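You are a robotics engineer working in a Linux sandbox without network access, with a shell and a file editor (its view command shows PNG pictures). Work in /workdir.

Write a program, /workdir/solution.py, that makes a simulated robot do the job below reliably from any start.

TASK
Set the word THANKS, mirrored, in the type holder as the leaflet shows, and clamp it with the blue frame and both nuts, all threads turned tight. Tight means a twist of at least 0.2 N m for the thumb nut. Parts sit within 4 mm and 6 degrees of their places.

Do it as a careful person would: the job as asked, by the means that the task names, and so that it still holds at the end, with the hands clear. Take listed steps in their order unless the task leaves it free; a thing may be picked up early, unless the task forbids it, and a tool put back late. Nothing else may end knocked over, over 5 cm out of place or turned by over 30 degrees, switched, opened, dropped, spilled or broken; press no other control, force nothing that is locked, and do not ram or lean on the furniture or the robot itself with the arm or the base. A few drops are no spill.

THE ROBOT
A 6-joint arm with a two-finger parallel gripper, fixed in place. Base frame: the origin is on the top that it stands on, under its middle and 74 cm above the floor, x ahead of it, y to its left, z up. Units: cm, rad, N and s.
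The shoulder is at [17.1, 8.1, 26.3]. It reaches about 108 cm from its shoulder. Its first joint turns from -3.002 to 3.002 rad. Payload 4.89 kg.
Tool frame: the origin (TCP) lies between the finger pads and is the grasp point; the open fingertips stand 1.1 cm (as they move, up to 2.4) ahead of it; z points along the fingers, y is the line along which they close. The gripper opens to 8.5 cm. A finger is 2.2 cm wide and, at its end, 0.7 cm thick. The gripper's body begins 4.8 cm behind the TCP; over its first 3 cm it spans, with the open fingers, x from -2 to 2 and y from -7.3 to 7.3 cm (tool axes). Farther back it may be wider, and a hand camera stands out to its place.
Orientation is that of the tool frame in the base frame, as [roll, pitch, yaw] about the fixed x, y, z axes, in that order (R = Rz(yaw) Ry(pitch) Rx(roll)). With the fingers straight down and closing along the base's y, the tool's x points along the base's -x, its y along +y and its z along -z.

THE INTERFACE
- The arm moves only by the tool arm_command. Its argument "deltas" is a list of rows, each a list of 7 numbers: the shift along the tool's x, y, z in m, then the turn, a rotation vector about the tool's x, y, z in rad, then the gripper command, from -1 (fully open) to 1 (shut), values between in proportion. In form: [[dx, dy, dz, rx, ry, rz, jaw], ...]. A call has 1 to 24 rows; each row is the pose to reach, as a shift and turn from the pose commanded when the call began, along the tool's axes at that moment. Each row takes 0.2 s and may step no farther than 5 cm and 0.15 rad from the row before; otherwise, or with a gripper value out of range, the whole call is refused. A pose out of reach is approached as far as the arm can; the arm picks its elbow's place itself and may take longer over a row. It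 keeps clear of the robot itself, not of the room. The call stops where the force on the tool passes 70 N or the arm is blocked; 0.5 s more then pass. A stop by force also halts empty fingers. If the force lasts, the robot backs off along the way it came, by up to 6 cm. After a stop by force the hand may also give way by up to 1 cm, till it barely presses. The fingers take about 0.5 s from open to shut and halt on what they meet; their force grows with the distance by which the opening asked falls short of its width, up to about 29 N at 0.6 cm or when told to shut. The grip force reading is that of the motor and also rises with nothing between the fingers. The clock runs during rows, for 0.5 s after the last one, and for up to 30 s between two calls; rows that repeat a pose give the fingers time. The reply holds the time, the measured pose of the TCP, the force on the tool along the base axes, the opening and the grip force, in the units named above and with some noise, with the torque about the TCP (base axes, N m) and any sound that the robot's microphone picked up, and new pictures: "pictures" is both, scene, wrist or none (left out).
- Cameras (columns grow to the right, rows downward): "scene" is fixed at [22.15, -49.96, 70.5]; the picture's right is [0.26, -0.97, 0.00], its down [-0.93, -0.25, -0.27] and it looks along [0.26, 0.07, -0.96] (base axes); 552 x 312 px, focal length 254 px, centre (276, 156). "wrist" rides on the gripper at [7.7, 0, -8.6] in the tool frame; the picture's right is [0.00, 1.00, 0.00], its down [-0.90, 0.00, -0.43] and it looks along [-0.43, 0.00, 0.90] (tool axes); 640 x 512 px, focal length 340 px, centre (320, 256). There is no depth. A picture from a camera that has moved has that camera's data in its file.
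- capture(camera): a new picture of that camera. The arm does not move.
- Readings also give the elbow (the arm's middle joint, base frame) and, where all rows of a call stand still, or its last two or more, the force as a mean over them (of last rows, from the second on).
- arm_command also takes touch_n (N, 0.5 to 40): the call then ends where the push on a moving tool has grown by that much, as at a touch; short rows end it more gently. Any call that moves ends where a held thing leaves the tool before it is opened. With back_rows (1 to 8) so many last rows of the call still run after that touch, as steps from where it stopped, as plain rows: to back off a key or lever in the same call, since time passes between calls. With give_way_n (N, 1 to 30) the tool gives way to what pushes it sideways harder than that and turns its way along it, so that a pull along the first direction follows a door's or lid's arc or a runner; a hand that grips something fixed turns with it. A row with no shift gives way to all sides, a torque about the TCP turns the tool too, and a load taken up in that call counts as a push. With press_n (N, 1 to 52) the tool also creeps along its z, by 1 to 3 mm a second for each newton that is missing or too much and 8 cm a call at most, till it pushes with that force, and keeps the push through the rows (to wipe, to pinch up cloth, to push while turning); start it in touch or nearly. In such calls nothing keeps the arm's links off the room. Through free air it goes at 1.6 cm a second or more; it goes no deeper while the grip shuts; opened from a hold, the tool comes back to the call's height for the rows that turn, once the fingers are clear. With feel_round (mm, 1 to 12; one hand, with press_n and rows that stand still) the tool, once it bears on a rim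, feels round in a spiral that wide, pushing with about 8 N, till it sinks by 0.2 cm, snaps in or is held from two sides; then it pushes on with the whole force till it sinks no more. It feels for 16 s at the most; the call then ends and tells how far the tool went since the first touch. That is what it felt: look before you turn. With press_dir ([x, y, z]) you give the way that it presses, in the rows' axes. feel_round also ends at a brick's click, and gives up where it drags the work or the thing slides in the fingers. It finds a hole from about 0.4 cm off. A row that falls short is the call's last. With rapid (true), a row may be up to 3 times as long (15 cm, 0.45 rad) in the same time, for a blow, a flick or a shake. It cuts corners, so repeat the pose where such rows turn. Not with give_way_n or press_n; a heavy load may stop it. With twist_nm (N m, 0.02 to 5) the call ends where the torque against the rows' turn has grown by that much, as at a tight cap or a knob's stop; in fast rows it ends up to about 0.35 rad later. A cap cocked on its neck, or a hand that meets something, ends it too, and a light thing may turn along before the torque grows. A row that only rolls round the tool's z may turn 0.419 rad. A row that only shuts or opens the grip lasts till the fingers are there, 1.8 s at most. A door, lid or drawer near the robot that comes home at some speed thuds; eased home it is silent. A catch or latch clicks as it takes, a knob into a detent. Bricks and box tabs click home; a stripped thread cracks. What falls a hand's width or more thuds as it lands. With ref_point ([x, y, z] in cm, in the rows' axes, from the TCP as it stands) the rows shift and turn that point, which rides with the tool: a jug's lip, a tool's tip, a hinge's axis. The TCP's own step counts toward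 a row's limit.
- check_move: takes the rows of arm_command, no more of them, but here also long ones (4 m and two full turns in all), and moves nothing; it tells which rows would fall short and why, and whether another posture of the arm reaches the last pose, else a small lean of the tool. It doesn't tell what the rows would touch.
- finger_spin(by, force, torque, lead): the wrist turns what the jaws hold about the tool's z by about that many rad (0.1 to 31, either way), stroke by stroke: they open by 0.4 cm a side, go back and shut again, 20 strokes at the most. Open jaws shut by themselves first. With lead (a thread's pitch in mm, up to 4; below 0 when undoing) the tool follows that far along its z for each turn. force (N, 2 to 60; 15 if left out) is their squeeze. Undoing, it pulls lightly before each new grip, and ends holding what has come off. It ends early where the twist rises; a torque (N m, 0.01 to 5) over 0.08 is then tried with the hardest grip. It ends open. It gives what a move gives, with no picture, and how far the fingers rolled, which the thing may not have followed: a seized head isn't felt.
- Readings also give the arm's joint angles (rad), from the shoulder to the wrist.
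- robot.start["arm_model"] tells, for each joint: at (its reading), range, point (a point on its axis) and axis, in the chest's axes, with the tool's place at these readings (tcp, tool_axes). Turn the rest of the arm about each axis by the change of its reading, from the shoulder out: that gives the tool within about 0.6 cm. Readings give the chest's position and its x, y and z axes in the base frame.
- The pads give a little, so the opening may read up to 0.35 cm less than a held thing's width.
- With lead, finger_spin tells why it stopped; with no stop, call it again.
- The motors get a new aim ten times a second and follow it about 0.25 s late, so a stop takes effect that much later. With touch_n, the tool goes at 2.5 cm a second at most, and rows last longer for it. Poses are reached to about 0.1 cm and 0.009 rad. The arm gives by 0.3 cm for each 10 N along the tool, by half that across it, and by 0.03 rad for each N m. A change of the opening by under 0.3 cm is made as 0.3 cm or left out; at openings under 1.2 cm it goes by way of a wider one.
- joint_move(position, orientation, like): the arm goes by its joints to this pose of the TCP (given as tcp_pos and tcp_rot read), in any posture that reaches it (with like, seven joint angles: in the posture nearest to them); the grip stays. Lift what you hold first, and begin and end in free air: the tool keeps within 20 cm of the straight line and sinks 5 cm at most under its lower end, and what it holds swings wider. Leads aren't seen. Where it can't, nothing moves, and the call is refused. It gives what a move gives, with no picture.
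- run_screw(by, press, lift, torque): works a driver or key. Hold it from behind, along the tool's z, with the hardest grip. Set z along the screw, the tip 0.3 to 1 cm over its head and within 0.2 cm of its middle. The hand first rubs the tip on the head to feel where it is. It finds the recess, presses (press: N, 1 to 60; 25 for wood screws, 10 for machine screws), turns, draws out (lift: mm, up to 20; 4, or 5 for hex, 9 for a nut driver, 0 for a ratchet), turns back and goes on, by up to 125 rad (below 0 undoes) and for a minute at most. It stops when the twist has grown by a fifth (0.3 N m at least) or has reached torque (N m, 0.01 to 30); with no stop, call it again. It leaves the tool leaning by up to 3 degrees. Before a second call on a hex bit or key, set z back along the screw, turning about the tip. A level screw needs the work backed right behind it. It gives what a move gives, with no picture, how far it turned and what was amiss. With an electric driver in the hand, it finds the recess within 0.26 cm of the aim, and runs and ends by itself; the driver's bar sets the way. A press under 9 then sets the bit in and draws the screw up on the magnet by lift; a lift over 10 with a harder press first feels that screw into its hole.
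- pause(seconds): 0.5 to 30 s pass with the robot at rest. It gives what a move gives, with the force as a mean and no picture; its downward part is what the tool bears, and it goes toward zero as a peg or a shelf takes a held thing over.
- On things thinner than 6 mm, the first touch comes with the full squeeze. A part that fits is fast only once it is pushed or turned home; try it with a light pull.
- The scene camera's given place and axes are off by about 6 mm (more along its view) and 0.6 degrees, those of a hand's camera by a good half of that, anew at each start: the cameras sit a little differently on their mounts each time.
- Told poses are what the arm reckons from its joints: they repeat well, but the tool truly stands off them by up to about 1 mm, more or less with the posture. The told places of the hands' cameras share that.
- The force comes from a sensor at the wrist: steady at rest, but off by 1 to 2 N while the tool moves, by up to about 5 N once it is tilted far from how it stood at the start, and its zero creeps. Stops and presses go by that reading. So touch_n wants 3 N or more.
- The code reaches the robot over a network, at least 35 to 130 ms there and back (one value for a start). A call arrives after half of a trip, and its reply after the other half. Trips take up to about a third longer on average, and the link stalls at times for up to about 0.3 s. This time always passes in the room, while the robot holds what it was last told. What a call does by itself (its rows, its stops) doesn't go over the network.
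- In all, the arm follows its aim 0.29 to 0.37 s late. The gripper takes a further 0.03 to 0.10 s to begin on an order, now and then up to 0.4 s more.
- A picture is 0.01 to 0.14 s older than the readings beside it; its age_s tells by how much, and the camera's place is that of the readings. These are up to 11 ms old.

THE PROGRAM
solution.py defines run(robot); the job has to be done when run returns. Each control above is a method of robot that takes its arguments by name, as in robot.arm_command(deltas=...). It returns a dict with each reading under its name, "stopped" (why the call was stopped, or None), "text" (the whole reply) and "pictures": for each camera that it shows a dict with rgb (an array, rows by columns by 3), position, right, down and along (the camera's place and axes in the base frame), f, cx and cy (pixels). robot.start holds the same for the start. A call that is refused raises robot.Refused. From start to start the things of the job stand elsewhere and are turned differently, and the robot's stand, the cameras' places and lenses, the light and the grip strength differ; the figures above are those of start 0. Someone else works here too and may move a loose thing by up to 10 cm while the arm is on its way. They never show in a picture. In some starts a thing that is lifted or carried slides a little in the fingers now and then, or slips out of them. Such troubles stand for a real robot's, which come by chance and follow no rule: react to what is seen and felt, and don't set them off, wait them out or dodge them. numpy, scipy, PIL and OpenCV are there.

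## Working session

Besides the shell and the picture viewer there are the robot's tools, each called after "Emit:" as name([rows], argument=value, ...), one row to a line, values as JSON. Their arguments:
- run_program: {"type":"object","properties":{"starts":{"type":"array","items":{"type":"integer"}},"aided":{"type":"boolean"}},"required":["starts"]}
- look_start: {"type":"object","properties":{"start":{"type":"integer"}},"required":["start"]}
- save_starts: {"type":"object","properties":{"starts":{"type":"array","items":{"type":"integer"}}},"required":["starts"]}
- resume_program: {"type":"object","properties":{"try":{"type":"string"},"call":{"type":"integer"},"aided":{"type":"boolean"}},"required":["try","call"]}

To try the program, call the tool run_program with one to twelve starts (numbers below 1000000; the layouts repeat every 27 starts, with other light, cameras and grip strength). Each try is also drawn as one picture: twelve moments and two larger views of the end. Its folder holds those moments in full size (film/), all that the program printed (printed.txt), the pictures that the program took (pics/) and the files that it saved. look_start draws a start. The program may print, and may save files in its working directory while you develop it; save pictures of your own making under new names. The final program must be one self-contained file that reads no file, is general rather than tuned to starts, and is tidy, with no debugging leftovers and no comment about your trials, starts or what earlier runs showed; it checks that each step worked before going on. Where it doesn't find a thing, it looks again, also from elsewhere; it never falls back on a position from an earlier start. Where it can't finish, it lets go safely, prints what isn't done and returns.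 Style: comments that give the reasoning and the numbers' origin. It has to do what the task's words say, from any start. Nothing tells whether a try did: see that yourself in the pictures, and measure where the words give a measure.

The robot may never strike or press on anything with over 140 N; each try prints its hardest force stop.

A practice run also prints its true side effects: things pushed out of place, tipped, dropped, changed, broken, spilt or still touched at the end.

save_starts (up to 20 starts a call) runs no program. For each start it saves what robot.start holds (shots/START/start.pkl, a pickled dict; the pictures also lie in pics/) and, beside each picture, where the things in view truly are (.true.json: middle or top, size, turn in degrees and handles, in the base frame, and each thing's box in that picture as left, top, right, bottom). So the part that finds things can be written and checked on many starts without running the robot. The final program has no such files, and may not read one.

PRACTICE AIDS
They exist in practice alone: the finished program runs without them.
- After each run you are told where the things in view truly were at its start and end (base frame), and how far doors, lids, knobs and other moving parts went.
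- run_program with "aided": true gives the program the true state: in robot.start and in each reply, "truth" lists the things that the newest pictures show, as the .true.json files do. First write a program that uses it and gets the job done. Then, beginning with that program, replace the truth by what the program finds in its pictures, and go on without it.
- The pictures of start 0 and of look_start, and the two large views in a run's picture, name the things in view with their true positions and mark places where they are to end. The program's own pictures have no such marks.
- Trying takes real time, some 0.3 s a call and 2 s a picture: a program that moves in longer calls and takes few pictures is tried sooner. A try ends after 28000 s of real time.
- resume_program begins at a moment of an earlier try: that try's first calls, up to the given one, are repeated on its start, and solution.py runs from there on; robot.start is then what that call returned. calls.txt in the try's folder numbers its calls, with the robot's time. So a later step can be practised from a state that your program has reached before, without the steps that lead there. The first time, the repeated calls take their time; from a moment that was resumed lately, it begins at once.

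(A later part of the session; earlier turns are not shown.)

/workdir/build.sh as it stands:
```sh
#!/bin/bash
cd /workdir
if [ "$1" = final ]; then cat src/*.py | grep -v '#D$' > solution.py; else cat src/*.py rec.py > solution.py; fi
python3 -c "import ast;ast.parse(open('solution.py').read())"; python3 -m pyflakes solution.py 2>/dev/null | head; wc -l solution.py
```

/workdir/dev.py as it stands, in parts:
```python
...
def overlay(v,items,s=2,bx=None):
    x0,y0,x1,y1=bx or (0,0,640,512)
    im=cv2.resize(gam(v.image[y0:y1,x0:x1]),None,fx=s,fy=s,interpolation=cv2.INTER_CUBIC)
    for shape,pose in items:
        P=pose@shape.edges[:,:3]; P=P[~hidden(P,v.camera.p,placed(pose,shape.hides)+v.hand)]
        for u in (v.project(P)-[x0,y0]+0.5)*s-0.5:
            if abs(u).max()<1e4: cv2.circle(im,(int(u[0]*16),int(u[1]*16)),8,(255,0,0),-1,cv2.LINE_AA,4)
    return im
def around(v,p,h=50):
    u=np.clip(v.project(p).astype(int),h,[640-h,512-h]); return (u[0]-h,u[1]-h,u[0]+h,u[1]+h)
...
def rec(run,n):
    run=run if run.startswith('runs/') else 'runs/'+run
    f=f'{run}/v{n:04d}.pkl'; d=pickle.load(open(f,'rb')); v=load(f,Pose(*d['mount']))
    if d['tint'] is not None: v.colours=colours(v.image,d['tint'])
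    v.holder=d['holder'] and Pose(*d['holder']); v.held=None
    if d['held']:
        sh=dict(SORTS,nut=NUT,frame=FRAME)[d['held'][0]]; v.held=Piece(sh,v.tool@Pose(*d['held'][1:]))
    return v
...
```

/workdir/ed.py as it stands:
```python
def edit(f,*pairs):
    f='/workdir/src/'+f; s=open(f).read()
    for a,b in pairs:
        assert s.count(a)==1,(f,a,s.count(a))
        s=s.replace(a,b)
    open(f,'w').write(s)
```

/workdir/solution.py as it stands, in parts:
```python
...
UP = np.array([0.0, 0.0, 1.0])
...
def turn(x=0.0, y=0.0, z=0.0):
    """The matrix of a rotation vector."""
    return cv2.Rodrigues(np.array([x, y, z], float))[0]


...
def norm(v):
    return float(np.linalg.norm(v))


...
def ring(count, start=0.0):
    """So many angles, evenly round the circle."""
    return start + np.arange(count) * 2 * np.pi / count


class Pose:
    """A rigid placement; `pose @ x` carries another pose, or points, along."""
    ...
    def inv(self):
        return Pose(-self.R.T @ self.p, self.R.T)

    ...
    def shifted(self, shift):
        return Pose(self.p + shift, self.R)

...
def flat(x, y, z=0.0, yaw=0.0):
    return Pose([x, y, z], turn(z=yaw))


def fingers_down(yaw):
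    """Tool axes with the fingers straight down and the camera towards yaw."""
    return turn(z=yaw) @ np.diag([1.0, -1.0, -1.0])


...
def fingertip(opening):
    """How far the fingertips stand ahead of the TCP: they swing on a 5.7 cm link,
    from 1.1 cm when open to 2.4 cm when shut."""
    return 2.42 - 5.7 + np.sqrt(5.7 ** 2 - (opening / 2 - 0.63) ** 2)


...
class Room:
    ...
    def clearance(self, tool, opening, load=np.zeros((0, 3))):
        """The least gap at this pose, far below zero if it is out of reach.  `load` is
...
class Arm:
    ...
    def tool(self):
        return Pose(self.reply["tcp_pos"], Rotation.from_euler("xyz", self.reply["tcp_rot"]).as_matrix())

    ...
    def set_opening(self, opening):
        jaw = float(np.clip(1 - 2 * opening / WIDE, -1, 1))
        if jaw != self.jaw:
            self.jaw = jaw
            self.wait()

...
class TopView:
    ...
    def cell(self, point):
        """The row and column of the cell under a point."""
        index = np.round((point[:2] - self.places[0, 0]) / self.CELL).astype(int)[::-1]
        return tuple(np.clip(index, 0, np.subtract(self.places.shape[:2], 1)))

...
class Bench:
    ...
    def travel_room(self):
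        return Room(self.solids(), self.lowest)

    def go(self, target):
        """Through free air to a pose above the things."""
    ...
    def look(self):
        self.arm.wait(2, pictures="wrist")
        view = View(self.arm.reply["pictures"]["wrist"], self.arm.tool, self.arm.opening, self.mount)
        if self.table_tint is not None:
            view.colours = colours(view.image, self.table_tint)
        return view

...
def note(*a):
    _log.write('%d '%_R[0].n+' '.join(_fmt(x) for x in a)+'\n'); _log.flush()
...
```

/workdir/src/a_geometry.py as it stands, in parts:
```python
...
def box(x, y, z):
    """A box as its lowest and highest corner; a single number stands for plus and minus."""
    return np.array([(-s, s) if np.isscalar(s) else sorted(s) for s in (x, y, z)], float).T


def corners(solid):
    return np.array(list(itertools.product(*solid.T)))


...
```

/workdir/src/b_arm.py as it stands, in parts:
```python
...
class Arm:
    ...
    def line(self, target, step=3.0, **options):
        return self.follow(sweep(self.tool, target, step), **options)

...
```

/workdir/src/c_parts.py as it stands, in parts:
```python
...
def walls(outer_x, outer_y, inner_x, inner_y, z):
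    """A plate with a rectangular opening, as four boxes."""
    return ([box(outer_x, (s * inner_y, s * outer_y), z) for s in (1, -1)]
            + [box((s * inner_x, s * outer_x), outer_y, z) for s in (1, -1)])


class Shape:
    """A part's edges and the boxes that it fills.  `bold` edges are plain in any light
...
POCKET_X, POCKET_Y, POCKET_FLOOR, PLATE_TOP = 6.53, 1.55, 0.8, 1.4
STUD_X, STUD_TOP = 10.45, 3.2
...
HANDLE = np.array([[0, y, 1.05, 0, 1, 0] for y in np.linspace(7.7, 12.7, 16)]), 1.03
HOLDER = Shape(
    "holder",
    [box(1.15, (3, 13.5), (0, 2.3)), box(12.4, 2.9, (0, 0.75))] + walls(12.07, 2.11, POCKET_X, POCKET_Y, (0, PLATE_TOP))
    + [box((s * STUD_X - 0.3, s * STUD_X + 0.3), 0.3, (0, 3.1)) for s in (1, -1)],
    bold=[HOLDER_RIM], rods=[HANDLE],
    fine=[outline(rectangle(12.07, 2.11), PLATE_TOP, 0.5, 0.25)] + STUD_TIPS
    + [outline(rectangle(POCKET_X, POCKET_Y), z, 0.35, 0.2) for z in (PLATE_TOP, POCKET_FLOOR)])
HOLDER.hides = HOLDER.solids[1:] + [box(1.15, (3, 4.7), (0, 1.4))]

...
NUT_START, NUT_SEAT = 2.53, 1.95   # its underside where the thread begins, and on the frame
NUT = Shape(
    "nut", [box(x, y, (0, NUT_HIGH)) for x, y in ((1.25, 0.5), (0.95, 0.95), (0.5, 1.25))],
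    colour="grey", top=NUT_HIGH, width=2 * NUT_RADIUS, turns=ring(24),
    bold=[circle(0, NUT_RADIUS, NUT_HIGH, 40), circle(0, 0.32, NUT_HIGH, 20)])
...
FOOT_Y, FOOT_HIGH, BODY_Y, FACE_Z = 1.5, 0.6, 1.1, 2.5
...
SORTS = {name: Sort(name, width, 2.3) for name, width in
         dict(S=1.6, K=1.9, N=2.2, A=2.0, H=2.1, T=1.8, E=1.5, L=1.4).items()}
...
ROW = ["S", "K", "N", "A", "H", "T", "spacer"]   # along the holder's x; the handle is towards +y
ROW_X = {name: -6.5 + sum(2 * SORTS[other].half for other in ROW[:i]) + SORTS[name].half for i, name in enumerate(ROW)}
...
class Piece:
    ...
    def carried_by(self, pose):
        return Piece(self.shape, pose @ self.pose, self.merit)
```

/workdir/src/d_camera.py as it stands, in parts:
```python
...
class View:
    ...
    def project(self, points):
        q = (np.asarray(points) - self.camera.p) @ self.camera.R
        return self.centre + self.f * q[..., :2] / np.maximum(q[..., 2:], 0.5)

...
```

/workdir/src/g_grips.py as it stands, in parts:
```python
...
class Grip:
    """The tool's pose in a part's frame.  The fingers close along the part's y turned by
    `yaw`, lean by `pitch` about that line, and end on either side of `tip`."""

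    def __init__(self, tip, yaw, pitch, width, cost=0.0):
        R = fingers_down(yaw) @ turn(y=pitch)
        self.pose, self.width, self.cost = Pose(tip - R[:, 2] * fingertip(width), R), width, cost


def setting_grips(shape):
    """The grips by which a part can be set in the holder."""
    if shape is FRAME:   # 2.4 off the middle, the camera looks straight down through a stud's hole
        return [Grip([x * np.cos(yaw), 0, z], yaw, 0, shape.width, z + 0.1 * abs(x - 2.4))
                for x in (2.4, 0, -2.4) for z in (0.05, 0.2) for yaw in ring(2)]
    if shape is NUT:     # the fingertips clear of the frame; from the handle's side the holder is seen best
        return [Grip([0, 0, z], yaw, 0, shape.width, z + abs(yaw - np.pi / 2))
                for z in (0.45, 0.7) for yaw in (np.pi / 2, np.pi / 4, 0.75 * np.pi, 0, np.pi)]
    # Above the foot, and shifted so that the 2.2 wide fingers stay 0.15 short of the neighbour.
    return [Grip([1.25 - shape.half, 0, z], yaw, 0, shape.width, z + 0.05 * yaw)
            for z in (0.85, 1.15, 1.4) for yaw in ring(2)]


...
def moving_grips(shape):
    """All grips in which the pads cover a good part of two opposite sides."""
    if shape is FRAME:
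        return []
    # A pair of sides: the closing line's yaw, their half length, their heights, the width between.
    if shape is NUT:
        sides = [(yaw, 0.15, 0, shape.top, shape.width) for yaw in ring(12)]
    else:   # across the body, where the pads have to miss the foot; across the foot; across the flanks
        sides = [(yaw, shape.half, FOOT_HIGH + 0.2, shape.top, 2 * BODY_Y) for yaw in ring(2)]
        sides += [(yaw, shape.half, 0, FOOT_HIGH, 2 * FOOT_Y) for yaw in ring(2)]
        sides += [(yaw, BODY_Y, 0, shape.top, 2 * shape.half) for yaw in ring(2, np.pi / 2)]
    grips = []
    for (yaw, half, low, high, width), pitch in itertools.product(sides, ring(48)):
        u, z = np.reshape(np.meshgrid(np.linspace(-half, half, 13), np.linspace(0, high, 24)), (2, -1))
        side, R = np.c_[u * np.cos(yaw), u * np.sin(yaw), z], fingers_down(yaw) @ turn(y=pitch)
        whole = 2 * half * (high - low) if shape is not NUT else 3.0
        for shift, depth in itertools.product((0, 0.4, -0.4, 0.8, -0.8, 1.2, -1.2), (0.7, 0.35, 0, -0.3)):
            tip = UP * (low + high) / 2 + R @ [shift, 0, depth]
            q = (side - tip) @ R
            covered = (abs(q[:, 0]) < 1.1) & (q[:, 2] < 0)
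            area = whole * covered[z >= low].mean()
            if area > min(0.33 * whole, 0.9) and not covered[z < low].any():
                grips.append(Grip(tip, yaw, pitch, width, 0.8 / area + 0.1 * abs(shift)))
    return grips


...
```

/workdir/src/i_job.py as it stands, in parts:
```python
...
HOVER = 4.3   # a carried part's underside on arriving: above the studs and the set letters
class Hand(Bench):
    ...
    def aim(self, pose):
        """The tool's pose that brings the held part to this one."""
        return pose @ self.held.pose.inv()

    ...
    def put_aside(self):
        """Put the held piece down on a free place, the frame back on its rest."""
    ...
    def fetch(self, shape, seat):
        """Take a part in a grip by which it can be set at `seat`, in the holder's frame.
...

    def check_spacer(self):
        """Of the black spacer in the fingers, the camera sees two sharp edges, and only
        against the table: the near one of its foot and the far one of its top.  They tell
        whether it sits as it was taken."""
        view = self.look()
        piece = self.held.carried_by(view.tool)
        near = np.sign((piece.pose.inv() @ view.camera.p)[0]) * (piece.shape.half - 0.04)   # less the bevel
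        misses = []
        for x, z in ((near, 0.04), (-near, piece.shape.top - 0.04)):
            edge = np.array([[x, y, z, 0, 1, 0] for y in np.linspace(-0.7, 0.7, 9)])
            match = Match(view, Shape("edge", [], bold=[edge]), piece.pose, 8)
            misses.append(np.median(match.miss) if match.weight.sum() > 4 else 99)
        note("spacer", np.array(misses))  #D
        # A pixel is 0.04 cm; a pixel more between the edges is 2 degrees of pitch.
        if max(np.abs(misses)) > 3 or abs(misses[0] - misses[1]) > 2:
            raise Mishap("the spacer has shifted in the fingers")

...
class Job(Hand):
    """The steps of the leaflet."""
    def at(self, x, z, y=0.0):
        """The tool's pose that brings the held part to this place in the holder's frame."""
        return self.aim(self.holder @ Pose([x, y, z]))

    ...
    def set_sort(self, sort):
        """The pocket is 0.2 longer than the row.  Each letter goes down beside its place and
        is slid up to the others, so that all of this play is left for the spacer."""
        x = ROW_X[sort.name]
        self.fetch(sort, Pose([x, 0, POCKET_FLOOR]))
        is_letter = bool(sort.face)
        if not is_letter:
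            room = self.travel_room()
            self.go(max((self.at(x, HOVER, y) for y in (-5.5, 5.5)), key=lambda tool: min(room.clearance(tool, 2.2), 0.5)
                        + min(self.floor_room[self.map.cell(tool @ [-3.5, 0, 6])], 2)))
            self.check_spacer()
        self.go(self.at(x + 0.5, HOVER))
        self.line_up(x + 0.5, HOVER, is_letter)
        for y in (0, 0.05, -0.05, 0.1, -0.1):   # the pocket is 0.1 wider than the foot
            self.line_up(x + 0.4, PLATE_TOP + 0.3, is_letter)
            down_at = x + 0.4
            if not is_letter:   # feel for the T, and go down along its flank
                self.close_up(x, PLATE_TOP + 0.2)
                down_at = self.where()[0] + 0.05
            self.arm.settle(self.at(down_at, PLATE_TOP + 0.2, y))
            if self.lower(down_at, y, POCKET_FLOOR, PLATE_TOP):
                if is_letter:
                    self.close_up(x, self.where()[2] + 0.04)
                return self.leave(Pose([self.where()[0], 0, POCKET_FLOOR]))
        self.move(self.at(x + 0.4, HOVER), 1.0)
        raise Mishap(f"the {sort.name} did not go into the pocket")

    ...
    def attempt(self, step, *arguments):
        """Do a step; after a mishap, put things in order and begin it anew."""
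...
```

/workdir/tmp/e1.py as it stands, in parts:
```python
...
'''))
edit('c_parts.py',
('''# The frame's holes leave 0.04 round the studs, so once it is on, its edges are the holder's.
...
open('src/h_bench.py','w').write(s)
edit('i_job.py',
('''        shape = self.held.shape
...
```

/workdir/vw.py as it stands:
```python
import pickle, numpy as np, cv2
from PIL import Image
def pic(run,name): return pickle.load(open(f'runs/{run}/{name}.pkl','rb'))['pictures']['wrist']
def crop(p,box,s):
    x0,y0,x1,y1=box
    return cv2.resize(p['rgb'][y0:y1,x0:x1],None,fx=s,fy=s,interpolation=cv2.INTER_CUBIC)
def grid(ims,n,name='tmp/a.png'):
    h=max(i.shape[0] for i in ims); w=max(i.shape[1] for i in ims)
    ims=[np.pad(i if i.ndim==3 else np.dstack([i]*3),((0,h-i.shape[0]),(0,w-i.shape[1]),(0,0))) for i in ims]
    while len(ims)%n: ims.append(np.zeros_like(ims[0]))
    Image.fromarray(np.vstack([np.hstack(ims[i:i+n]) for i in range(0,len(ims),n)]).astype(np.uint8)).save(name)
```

View /workdir/tmp/o.png

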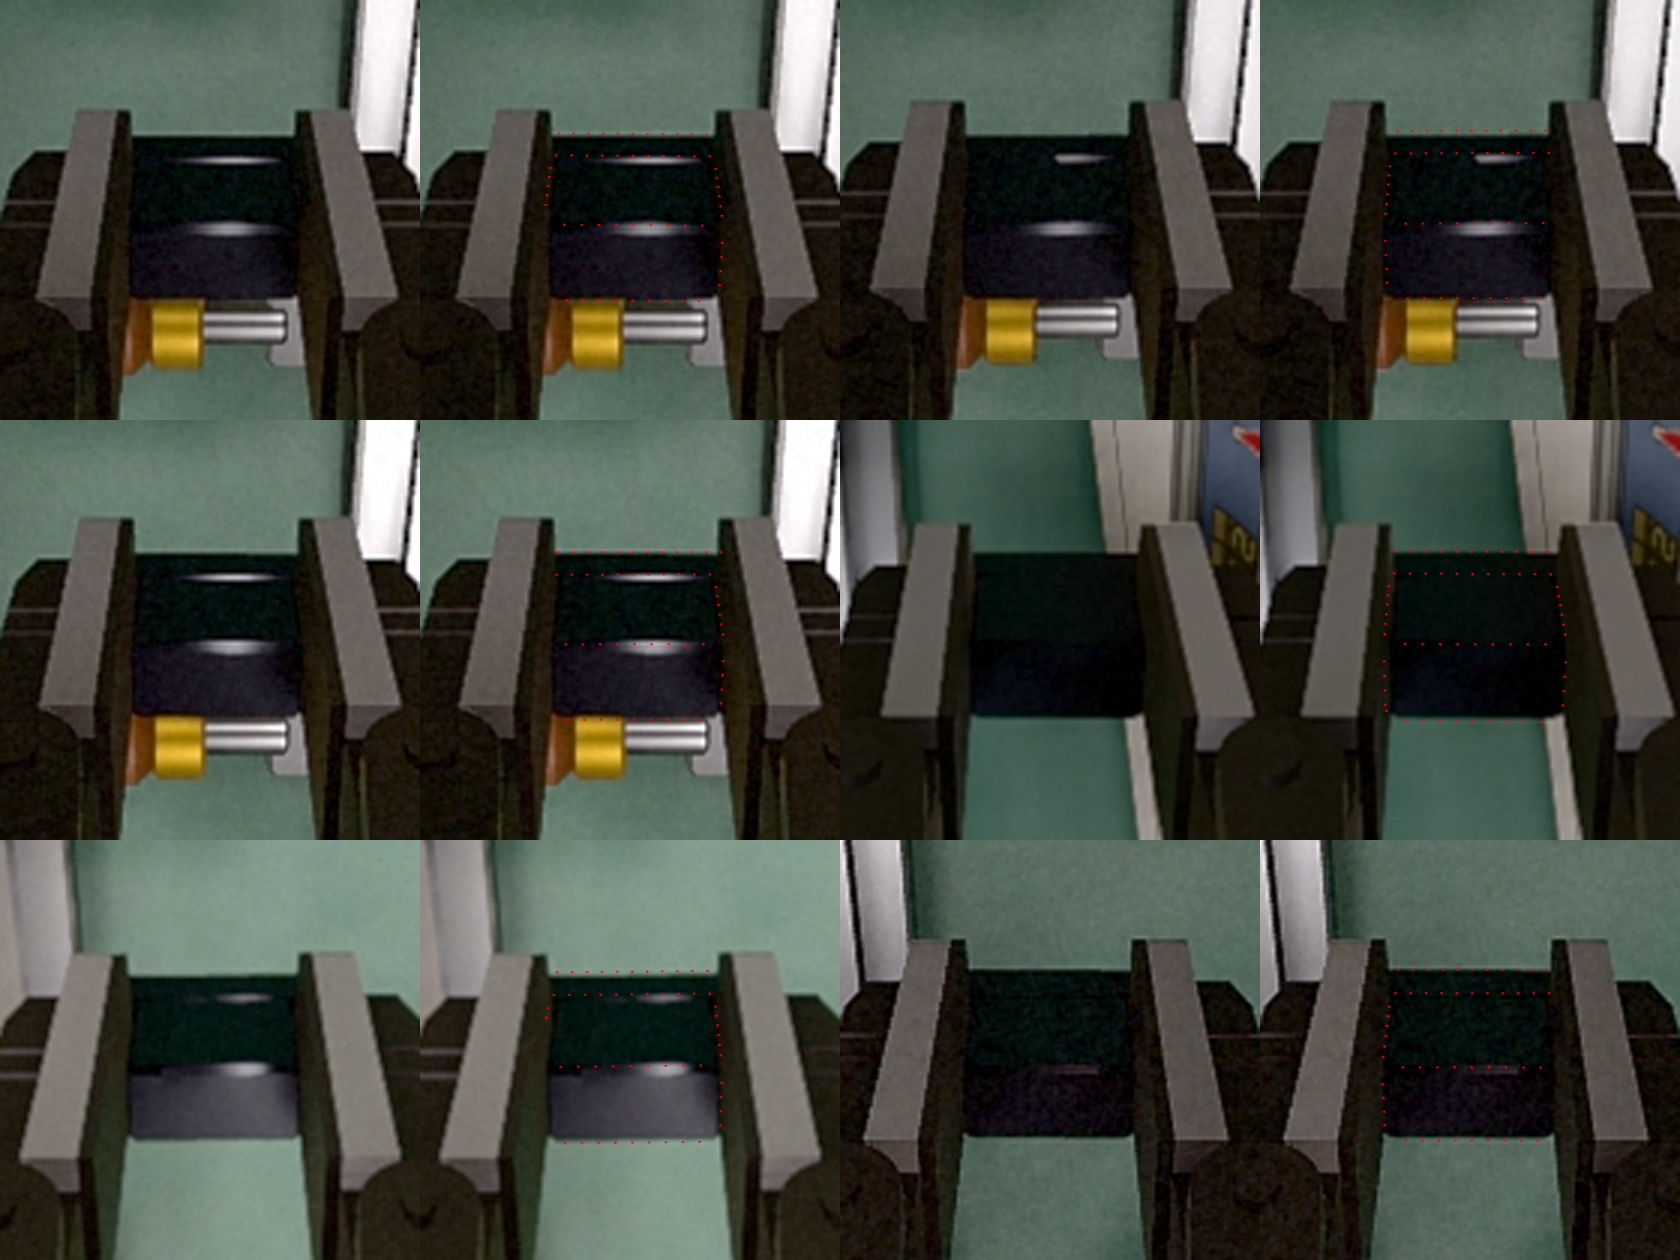

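View /workdir/tmp/o2.png

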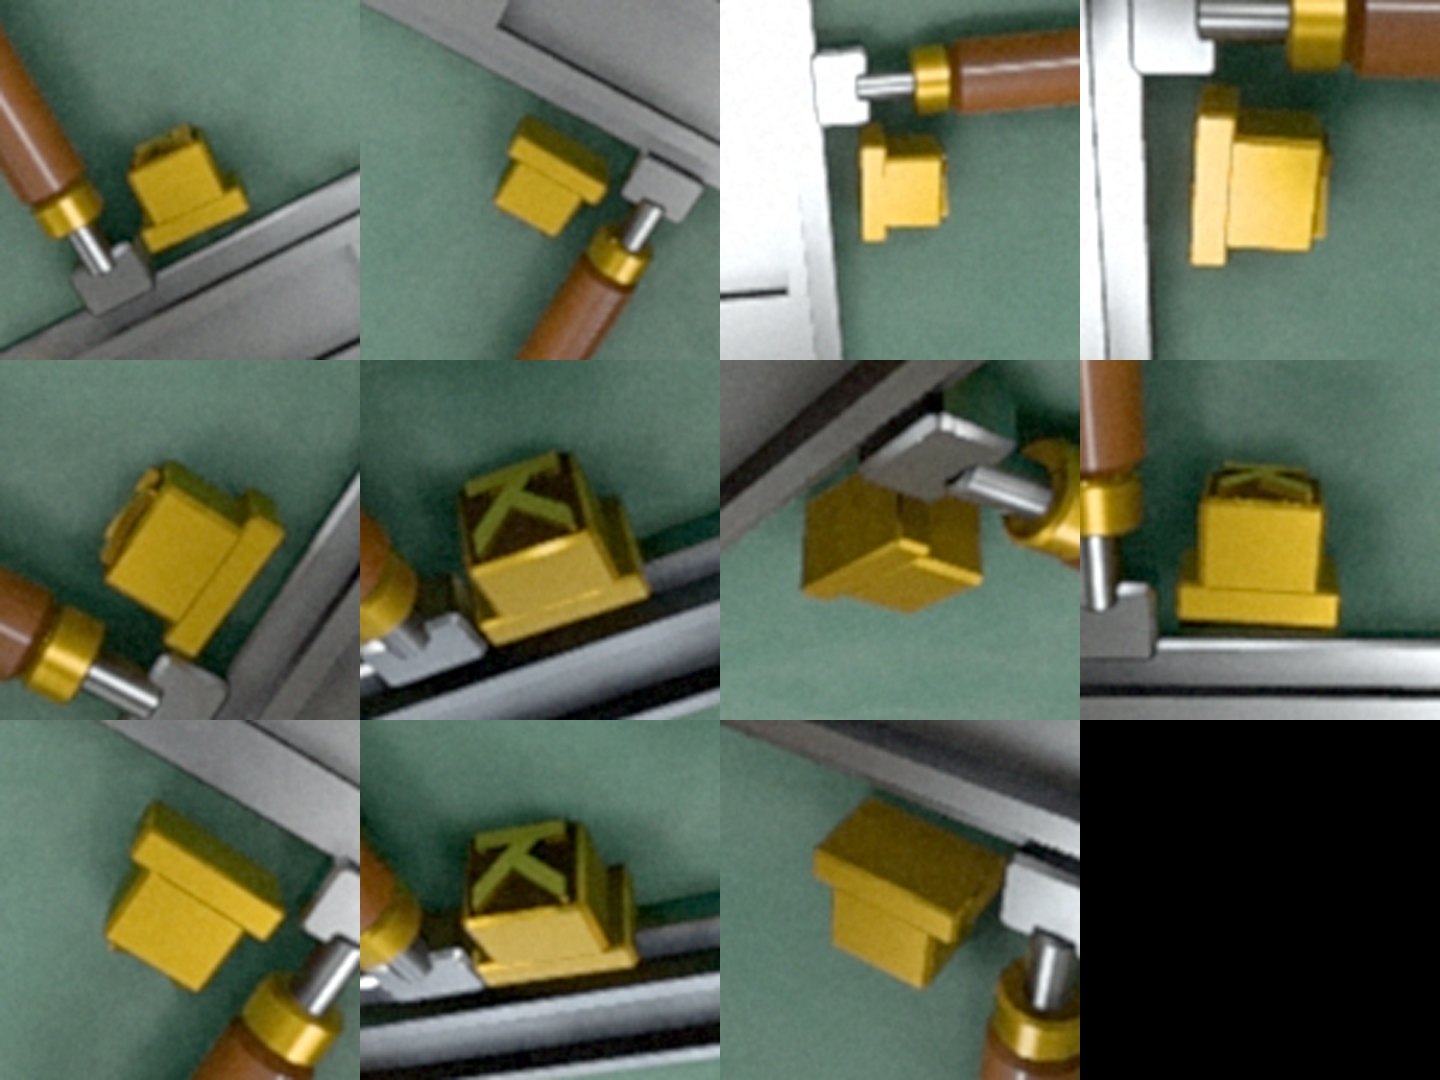

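```bash
cd /workdir && for f in runs/019*/notes.txt runs/022*/notes.txt runs/018*/notes.txt; do grep -B3 -A4 'left the tool' $f | grep -E 'plan|left the tool|examined' | cut -c1-170 | sed "s|^|$(dirname $f | cut -c6-) |" | sed 's/stopped in//; s/: the held thing left the tool; the commanded pose is now the measured one//'; done; grep -B8 -A12 'could not be gripped' runs/022_start14/notes.txt | cut -c1-150;  grep -A14 'STEP setting the spacer' runs/022_start13/notes.txt | cut -c1-150
```

```text
019_start13 68 plan S@(36.5,-49.9,-0.00 y92 t0) m0.81 slant 0 2.2 3.9000000000000004 None
019_start13 80 STOPPED  row 5 [36.47, -43.39, 8.02] 0.0
019_start13 99 examined brass 0.68 brass@(38.5,-46.2,1.64 y96 t104) m0.61
019_start13 103 examined brass 0.15 brass@(30.3,-22.9,6.02 y-126 t69) m0.41
019_start13 103 plan S@(27.2,-54.7,1.03 y-0 t91) m0.77 slant 2 2.2 3.9000000000000004 (50.4,-60.8,0.80 y135 t90)
019_start4 179 plan N@(27.6,-58.8,0.00 y0 t0) m1.00 slant 0 2.2 3.9000000000000004 None
019_start4 190 STOPPED  row 5 [27.7, -58.82, 8.31] 0.0
019_start4 203 examined brass 0.33 brass@(29.1,-57.6,-1.37 y3 t73) m0.31
019_start4 207 examined brass 0.19 brass@(17.1,-38.8,2.82 y43 t91) m0.42
019_start4 216 examined brass 0.11 brass@(32.7,-33.0,0.45 y-172 t49) m0.61
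019_start4 305 plan H@(14.7,-72.6,-0.00 y-161 t0) m0.79 slant 0 2.2 3.9000000000000004 None
019_start4 316 STOPPED  row 5 [14.5, -72.61, 8.18] 0.0
019_start4 329 examined brass 0.35 H@(14.2,-72.7,-0.00 y15 t0) m0.85
019_start4 329 plan H@(14.2,-72.7,-0.00 y15 t0) m0.85 slant 0 2.2 3.9000000000000004 None
022_start12 149 plan N@(14.1,-76.3,-0.00 y2 t0) m0.82 slant 15 2.2 3.9000000000000004 (23.6,-44.8,0.00 y0 t0)
022_start12 161 STOPPED  row 6 [18.78, -61.15, 7.79] 0.0
022_start12 180 examined brass 1.06 letter@(14.0,-63.1,3.27 y-156 t142) m0.17
022_start12 184 examined brass 0.82 T@(40.2,-51.0,0.00 y170 t0) m0.81
022_start12 188 examined brass 0.49 H@(44.5,-80.8,-0.00 y73 t0) m0.82
022_start16 95 plan K@(42.7,-44.8,-0.00 y-100 t0) m0.85 slant 0 2.2 3.9000000000000004 None
022_start16 109 STOPPED  row 6 [27.26, -52.19, 7.67] 0.0
022_start16 128 examined brass 0.46 letter@(27.9,-51.0,0.84 y12 t89) m0.53
022_start16 132 examined brass 0.89 N@(44.7,-75.1,-0.00 y73 t0) m0.85
022_start16 136 examined brass 0.56 H@(44.0,-80.8,-0.00 y-30 t0) m0.82
022_start18 198 plan A@(15.1,-87.2,-0.00 y-97 t0) m0.84 slant 0 2.2 3.9000000000000004 (44.0,-65.2,0.00 y-90 t0)
022_start18 210 STOPPED  row 13 [44.06, -65.33, 8.17] 0.0
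022_start18 224 examined brass 0.41 A@(42.6,-66.2,-0.00 y-91 t0) m0.86
022_start18 224 plan A@(42.6,-66.2,-0.00 y-91 t0) m0.86 slant 0 2.2 3.9000000000000004 None
022_start18 345 STOPPED  row 2 [25.93, -45.13, 7.49] 0.0
022_start18 361 examined dark 0.68 spacer@(32.9,-44.9,2.05 y-80 t179) m0.76
022_start18 361 plan spacer@(32.9,-44.9,2.05 y-80 t179) m0.76 slant 37 1.2 2.9 (43.6,-51.2,1.60 y45 t103)
022_start18 398 plan spacer@(43.2,-22.8,0.00 y-135 t0) m1.00 slant 0 2.2 3.9000000000000004 None
022_start18 409 STOPPED  row 5 [42.77, -23.26, 8.3] 0.0
022_start18 424 examined dark 0.68 spacer@(43.4,-23.0,-0.00 y41 t0) m0.74
022_start18 424 plan spacer@(43.4,-23.0,-0.00 y41 t0) m0.74 slant 0 2.2 3.9000000000000004 None
214 lowered [-0.05 0.02 0.02] [0.3, -0.2, 0.0]
216 closed up [0.06 0.03 -0.05] [0.6, -0.8, -0.1]
219 holder 0.75 [-0.02 -0.03 -0.01]
219 left A 0.94 [-0.02 0.04 -0.00 0.00 0.00 0.13]
219 STEP setting the H 385.0
219 plan H@(47.4,-83.3,-0.00 y-177 t0) m0.82 slant 8 2.1 3.8 (28.8,-63.2,0.00 y180 t0)
222 hover H 0.87 0.84 [-0.03 -0.03 -0.00 0.00 -0.00 -0.26]
229 gripped False 2.69 2.1
231 PRINT Trying again: the H could not be gripped.
242 examined brass 0.16 H@(48.0,-83.2,0.00 y-177 t0) m0.80
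242 plan H@(48.0,-83.2,0.00 y-177 t0) m0.80 slant 7 2.2 3.9000000000000004 (28.8,-62.8,0.00 y90 t0)
245 hover H 0.93 0.77 [-0.01 -0.02 -0.00 -0.00 0.00 0.39]
252 gripped False 2.21 2.2
257 put down [-0.02 -0.01 0.03 0.11 -0.06 -0.12]
259 plan H@(28.8,-62.8,0.00 y90 t0) m1.00 slant 0 2.2 3.9000000000000004 None
262 hover H 0.94 0.88 [0.02 -0.01 -0.00 0.00 0.00 -0.20]
269 gripped False 2.21 2.2
273 held H 0.9 [-0.12 0.00 -0.06 -0.06 -0.53 -0.07]
273   in hand [-0.00 0.04 0.03] -0.12
273 holder 0.79 [-0.01 0.03 -0.10]
279 held H 0.9 [-0.11 -0.00 -0.06 -0.11 -0.63 -0.07]
339 STEP setting the spacer 547.3
339 plan spacer@(33.5,-46.5,0.00 y89 t0) m0.68 slant 0 2.2 3.9000000000000004 None
342 hover spacer 0.71 0.71 [-0.06 0.01 -0.00 0.00 0.00 0.54]
349 gripped False 2.19 2.2
352 spacer [0.03 0.28]
355 holder 0.74 [-0.01 -0.02 0.06]
362 PRINT Trying again: the spacer met something above its place.
367 put down [0.01 0.07 0.24 0.23 0.00 0.11]
369 plan spacer@(39.2,-39.6,0.00 y180 t0) m1.00 slant 0 2.2 3.9000000000000004 None
372 hover spacer 0.69 0.69 [-0.01 0.08 -0.00 -0.00 0.00 1.26]
379 gripped False 2.19 2.2
382 spacer [-4.25 -5.25]
382 PRINT Trying again: the spacer has shifted in the fingers.
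387 put down [-0.02 0.03 0.27 0.18 -0.00 -0.04]
389 plan spacer@(39.2,-39.6,0.00 y135 t0) m1.00 slant 0 2.2 3.9000000000000004 Nonegrep: runs/018*/notes.txt: No such file or directory
```

```bash
cd /workdir && cat > tmp/s2.py <<'EOF'
import sys; sys.path.insert(0,'/workdir')
from dev import *
ims=[]
solids=[box(0.95,(2.9,4.35),(0,1.45)),box(0.33,(4.35,6.3),(0.72,1.38)),box(0.92,(6.3,7.45),(0.13,1.97)),box(1.05,(7.45,13.4),(0,2.1))]
def wire(v,im,bx,s):
    for b in solids:
        c=v.holder@corners(b); u=(v.project(c)-bx[:2]+0.5)*s-0.5
        for i in range(8):
            for j in (1,2,4):
                if i&j==0: cv2.line(im,tuple((u[i]*16).astype(int)),tuple((u[i|j]*16).astype(int)),(255,0,0),1,cv2.LINE_AA,4)
    return im
for n in (119,121,123,125,128,190):
    v=rec('022_start16',n); bx=around(v,v.holder@[0,5.5,1],80)
    ims.append(wire(v,overlay(v,[],3,bx),np.array(bx),3))
Image.fromarray(np.vstack([np.hstack(ims[i:i+3]) for i in (0,3)])).save('tmp/o.png')
EOF
python3 tmp/s2.py
```

```text
(no output)
```

View /workdir/tmp/o.png

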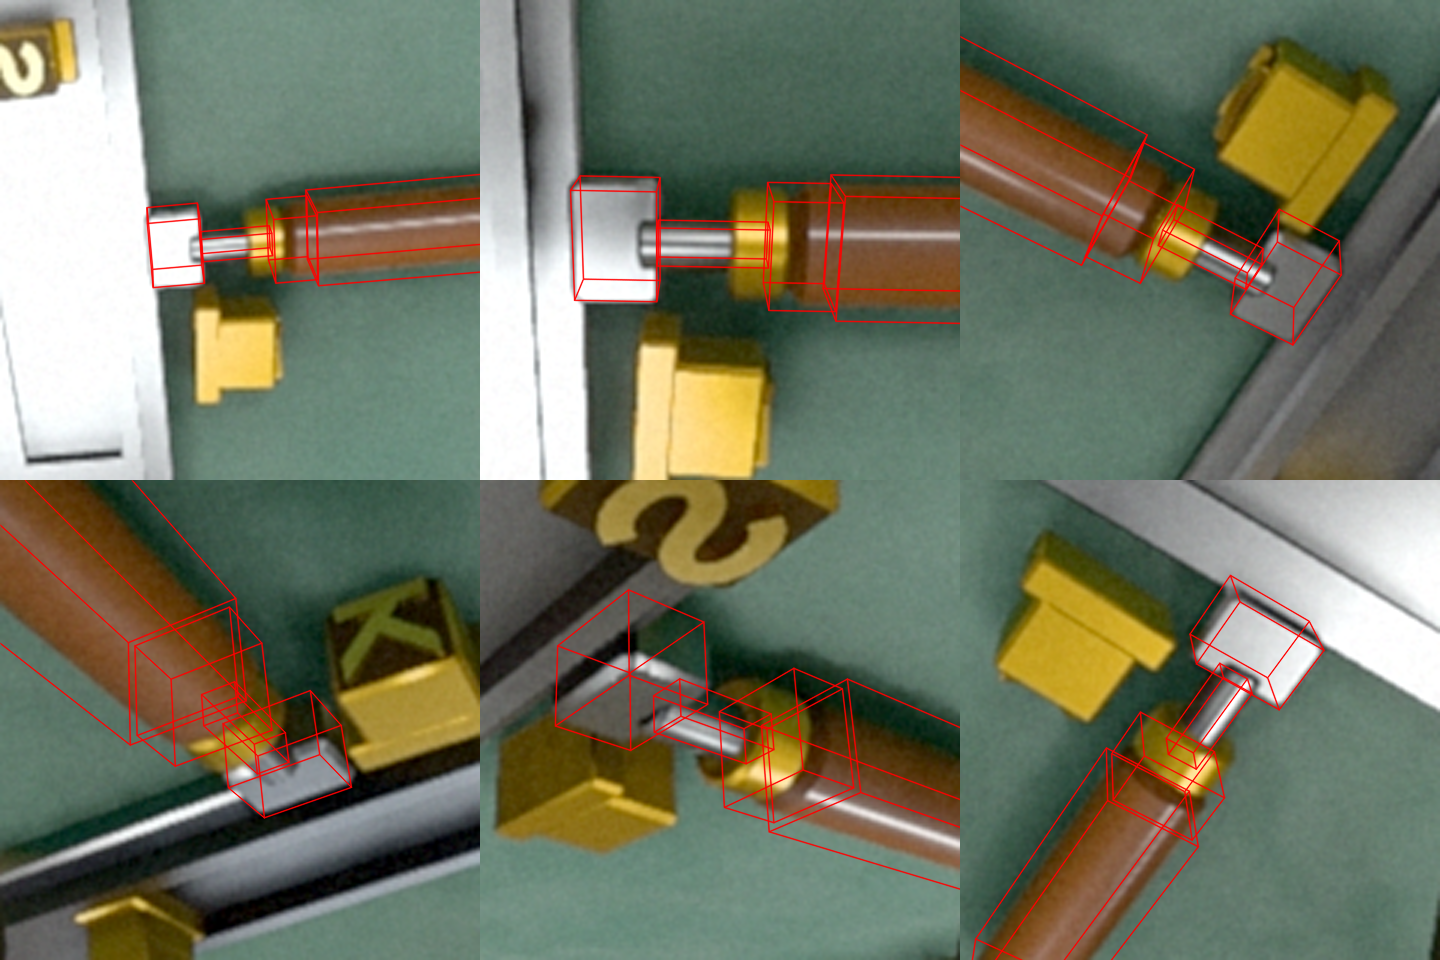

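```bash
cd /workdir && rm -rf src_bak4 && cp -r src src_bak4 && cat > /tmp/e.py <<'EOF'
exec(open('ed.py').read())
edit('c_parts.py',("""HOLDER = Shape(
    "holder",
    [box(1.15, (3, 13.5), (0, 2.3)), box(12.4, 2.9, (0, 0.75))] + walls(12.07, 2.11, POCKET_X, POCKET_Y, (0, PLATE_TOP))
    + [box((s * STUD_X - 0.3, s * STUD_X + 0.3), 0.3, (0, 3.1)) for s in (1, -1)],
""","""FERRULE = box(0.95, (5.6, 6.6), (0.1, 2.0))   # of brass, like the letters
HOLDER = Shape(
    "holder",   # handle, stem, lug, base, plate, studs
    [box(1.1, (5.6, 13.5), (0, 2.2)), box(0.38, (3.8, 5.6), (0, 1.4)), box(1.0, (2.9, 4.4), (0, 0.9)),
     box(12.4, 2.9, (0, 0.75))] + walls(12.07, 2.11, POCKET_X, POCKET_Y, (0, PLATE_TOP))
    + [box((s * STUD_X - 0.3, s * STUD_X + 0.3), 0.3, (0, 3.1)) for s in (1, -1)],
"""),("HOLDER.hides = HOLDER.solids[1:] + [box(1.15, (3, 4.7), (0, 1.4))]","HOLDER.hides = HOLDER.solids[1:]"))
edit('g_grips.py',('''    """The tool's pose in a part's frame.  The fingers close along the part's y turned by
    `yaw`, lean by `pitch` about that line, and end on either side of `tip`."""

    def __init__(self, tip, yaw, pitch, width, cost=0.0):
        R = fingers_down(yaw) @ turn(y=pitch)
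        self.pose, self.width, self.cost = Pose(tip - R[:, 2] * fingertip(width), R), width, cost
''','''    """The tool's pose in a part's frame, given by the place midway between the fingertips."""

    def __init__(self, tip, R, width, cost=0.0):
        self.pose, self.width, self.cost = Pose(tip - R[:, 2] * fingertip(width), R), width, cost
'''),("Grip([x * np.cos(yaw), 0, z], yaw, 0, shape.width,","Grip([x * np.cos(yaw), 0, z], fingers_down(yaw), shape.width,"),
("Grip([0, 0, z], yaw, 0, shape.width,","Grip([0, 0, z], fingers_down(yaw), shape.width,"),
("Grip([1.25 - shape.half, 0, z], yaw, 0, shape.width,","Grip([1.25 - shape.half, 0, z], fingers_down(yaw), shape.width,"),
('''    # A pair of sides: the closing line's yaw, their half length, their heights, the width between.
    if shape is NUT:
        sides = [(yaw, 0.15, 0, shape.top, shape.width) for yaw in ring(12)]
    else:   # across the body, where the pads have to miss the foot; across the foot; across the flanks
        sides = [(yaw, shape.half, FOOT_HIGH + 0.2, shape.top, 2 * BODY_Y) for yaw in ring(2)]
        sides += [(yaw, shape.half, 0, FOOT_HIGH, 2 * FOOT_Y) for yaw in ring(2)]
        sides += [(yaw, BODY_Y, 0, shape.top, 2 * shape.half) for yaw in ring(2, np.pi / 2)]
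    grips = []
    for (yaw, half, low, high, width), pitch in itertools.product(sides, ring(48)):
        u, z = np.reshape(np.meshgrid(np.linspace(-half, half, 13), np.linspace(0, high, 24)), (2, -1))
        side, R = np.c_[u * np.cos(yaw), u * np.sin(yaw), z], fingers_down(yaw) @ turn(y=pitch)
        whole = 2 * half * (high - low) if shape is not NUT else 3.0
        for shift, depth in itertools.product((0, 0.4, -0.4, 0.8, -0.8, 1.2, -1.2), (0.7, 0.35, 0, -0.3)):
            tip = UP * (low + high) / 2 + R @ [shift, 0, depth]
            q = (side - tip) @ R
            covered = (abs(q[:, 0]) < 1.1) & (q[:, 2] < 0)
            area = whole * covered[z >= low].mean()
            if area > min(0.33 * whole, 0.9) and not covered[z < low].any():
                grips.append(Grip(tip, yaw, pitch, width, 0.8 / area + 0.1 * abs(shift)))
    return grips
''','''    # A pair of sides: a frame with y across them, their half length, their heights, the width between.
    if shape is NUT:
        sides = [(flat(0, 0, 0, yaw), 0.15, 0, shape.top, shape.width) for yaw in ring(6) / 2]
    else:
        length = shape.top if shape.colour == "dark" else FACE_Z
        sides = [(Pose(), shape.half, FOOT_HIGH + 0.2, shape.top, 2 * BODY_Y),   # the body, missing the foot
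                 (Pose(), shape.half, 0, FOOT_HIGH, 2 * FOOT_Y),                 # the foot
                 (flat(0, 0, 0, np.pi / 2), BODY_Y, 0, shape.top, 2 * shape.half),               # the flanks
                 (Pose([0, 0.7, length / 2], turn(x=np.pi / 2)), shape.half - 0.15, 0, 1.4, length)]   # the ends
    grips = []
    for (frame, half, low, high, width), yaw, pitch in itertools.product(sides, ring(2), ring(48)):
        x, z = np.reshape(np.meshgrid(np.linspace(-half, half, 13), np.linspace(0, high, 24)), (2, -1))
        R = fingers_down(yaw) @ turn(y=pitch)
        whole = 2 * half * (high - low) if shape is not NUT else 3.0
        for shift, depth in itertools.product((0, 0.4, -0.4, 0.8, -0.8, 1.2, -1.2), (0.7, 0.35, 0, -0.3)):
            tip = UP * (low + high) / 2 + R @ [shift, 0, depth]
            q = (np.c_[x, 0 * x, z] - tip) @ R
            covered = (abs(q[:, 0]) < 1.1) & (q[:, 2] < 0)
            area = whole * covered[z >= low].mean()
            if area > min(0.33 * whole, 0.9) and not covered[z < low].any():
                grips.append(Grip(frame @ tip, frame.R @ R, width, 0.8 / area + 0.1 * abs(shift)))
    return grips
'''))
edit('i_job.py',('''    def check_spacer(self):
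        """Of the black spacer in the fingers, the camera sees two sharp edges, and only
        against the table: the near one of its foot and the far one of its top.  They tell
        whether it sits as it was taken."""
        view = self.look()
''','''    def check_spacer(self, near):
        """Of the black spacer in the fingers, the camera sees two sharp edges, and only
        against the bare table: the near one of its foot and the far one of its top.  They
        tell whether it sits as it was taken."""
        room = self.travel_room()

        def bare(tool):   # the strip of the table that is seen behind the spacer
            behind = min(self.table_room[self.map.cell(tool @ [x, 0, 7.5])] for x in (-2, -4, -6, -8))
            return min(behind, 2) + min(room.clearance(tool, self.arm.opening), 0.5) - 0.02 * norm(tool.p - near.p)

        self.go(max((near.shifted([x, y, 0]) for x in range(-12, 13, 3) for y in range(-12, 13, 3)), key=bare))
        view = self.look()
'''),("""        near = np.sign((piece.pose.inv() @ view.camera.p)[0]) * (piece.shape.half - 0.04)   # less the bevel
""","""        side = np.sign((piece.pose.inv() @ view.camera.p)[0]) * (piece.shape.half - 0.04)   # less the bevel
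"""),("((near, 0.04), (-near, piece.shape.top - 0.04))","((side, 0.04), (-side, piece.shape.top - 0.04))"),
("""            room = self.travel_room()
            self.go(max((self.at(x, HOVER, y) for y in (-5.5, 5.5)), key=lambda tool: min(room.clearance(tool, 2.2), 0.5)
                        + min(self.floor_room[self.map.cell(tool @ [-3.5, 0, 6])], 2)))
            self.check_spacer()
""","""            self.check_spacer(self.at(x, HOVER))
"""))
EOF
python3 /tmp/e.py
cat > exp_drop.py <<'EOF'

# ---- experiment: drop pieces on and about the holder and get them back
def _run(robot):
    job=Job(robot); job.attempt(job.take_stock)
    rng=np.random.default_rng(int(abs(job.holder.p[0]*1000+job.holder.p[1]*77)))
    k=int(rng.integers(0,4))
    for name in ROW[:k]: job.attempt(job.set_sort,SORTS[name])
    class Enough(Exception): pass
    survey=job.survey_again
    def no(): raise Enough()
    stuck=[]; count=0
    names=ROW[k:]+['nut','spacer','nut']
    for name in names:
        if robot.n>1300: break
        shape=NUT if name=='nut' else SORTS[name]
        seat=Pose([10.45,0,NUT_SEAT]) if name=='nut' else Pose([ROW_X[name],0,POCKET_FLOOR])
        job.survey_again=survey
        try: job.attempt(job.fetch,shape,seat)
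        except Trouble as t: note('X no fetch',name,t); continue
        for _ in range(50):
            x,y=rng.uniform(-11,11),rng.uniform(-4,4.5)
            if rng.random()<0.25: x,y=rng.uniform(-3,3),rng.uniform(3,11)
            if all(norm(np.array([x,y])-s)>7 for s in stuck): break
        try:
            job.go(job.aim(job.holder@flat(x,y,rng.uniform(4.5,6),rng.uniform(-0.6,0.6))))
        except Trouble as t:
            try: job.put_aside()
            except Exception: pass
            note('X no go',name,t); continue
        piece,job.held=job.held.carried_by(job.arm.tool),None
        job.arm.set_opening(5.0); job.arm.line(job.arm.tool.shifted(UP*3)); job.missed[piece.name]=piece.centre
        note('X DROP',name,round(x,1),round(y,1))
        job.survey_again=no
        ok=False
        for tries in range(3):
            try:
                if job.held: job.put_aside()
                job.fetch(shape,seat); job.put_aside(); ok=True; break
            except Mishap as m: note('X mishap',m)
            except (Enough,Trouble) as t: break
        note('X RESULT',name,ok,tries)
        if not ok:
            stuck.append(np.array([x,y])); job.missed={}
            job.spots=[s for s in job.spots if norm(s.point-piece.centre)>8]
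            if job.held:
                try: job.put_aside()
                except Exception: break
EOF
./build.sh; cat exp_drop.py >> solution.py; python3 tmp/p1.py 2>&1 | tail -5
```

```text
1942 solution.py
22 n:n h:[x 7>7 c0.2] spin 2.4 1s
23 n:[y 22>22 c0.3] h:h spacer:[x 22>22 c0.3] nut0:[y 14>14 c0.4] spin 2.4 2s
24  spin 2.4 1s
25 h:[x 14>14 c0.3] t:[x 22>22 c0.3] spin 2.4 1s
26  spin 2.4 1s
```

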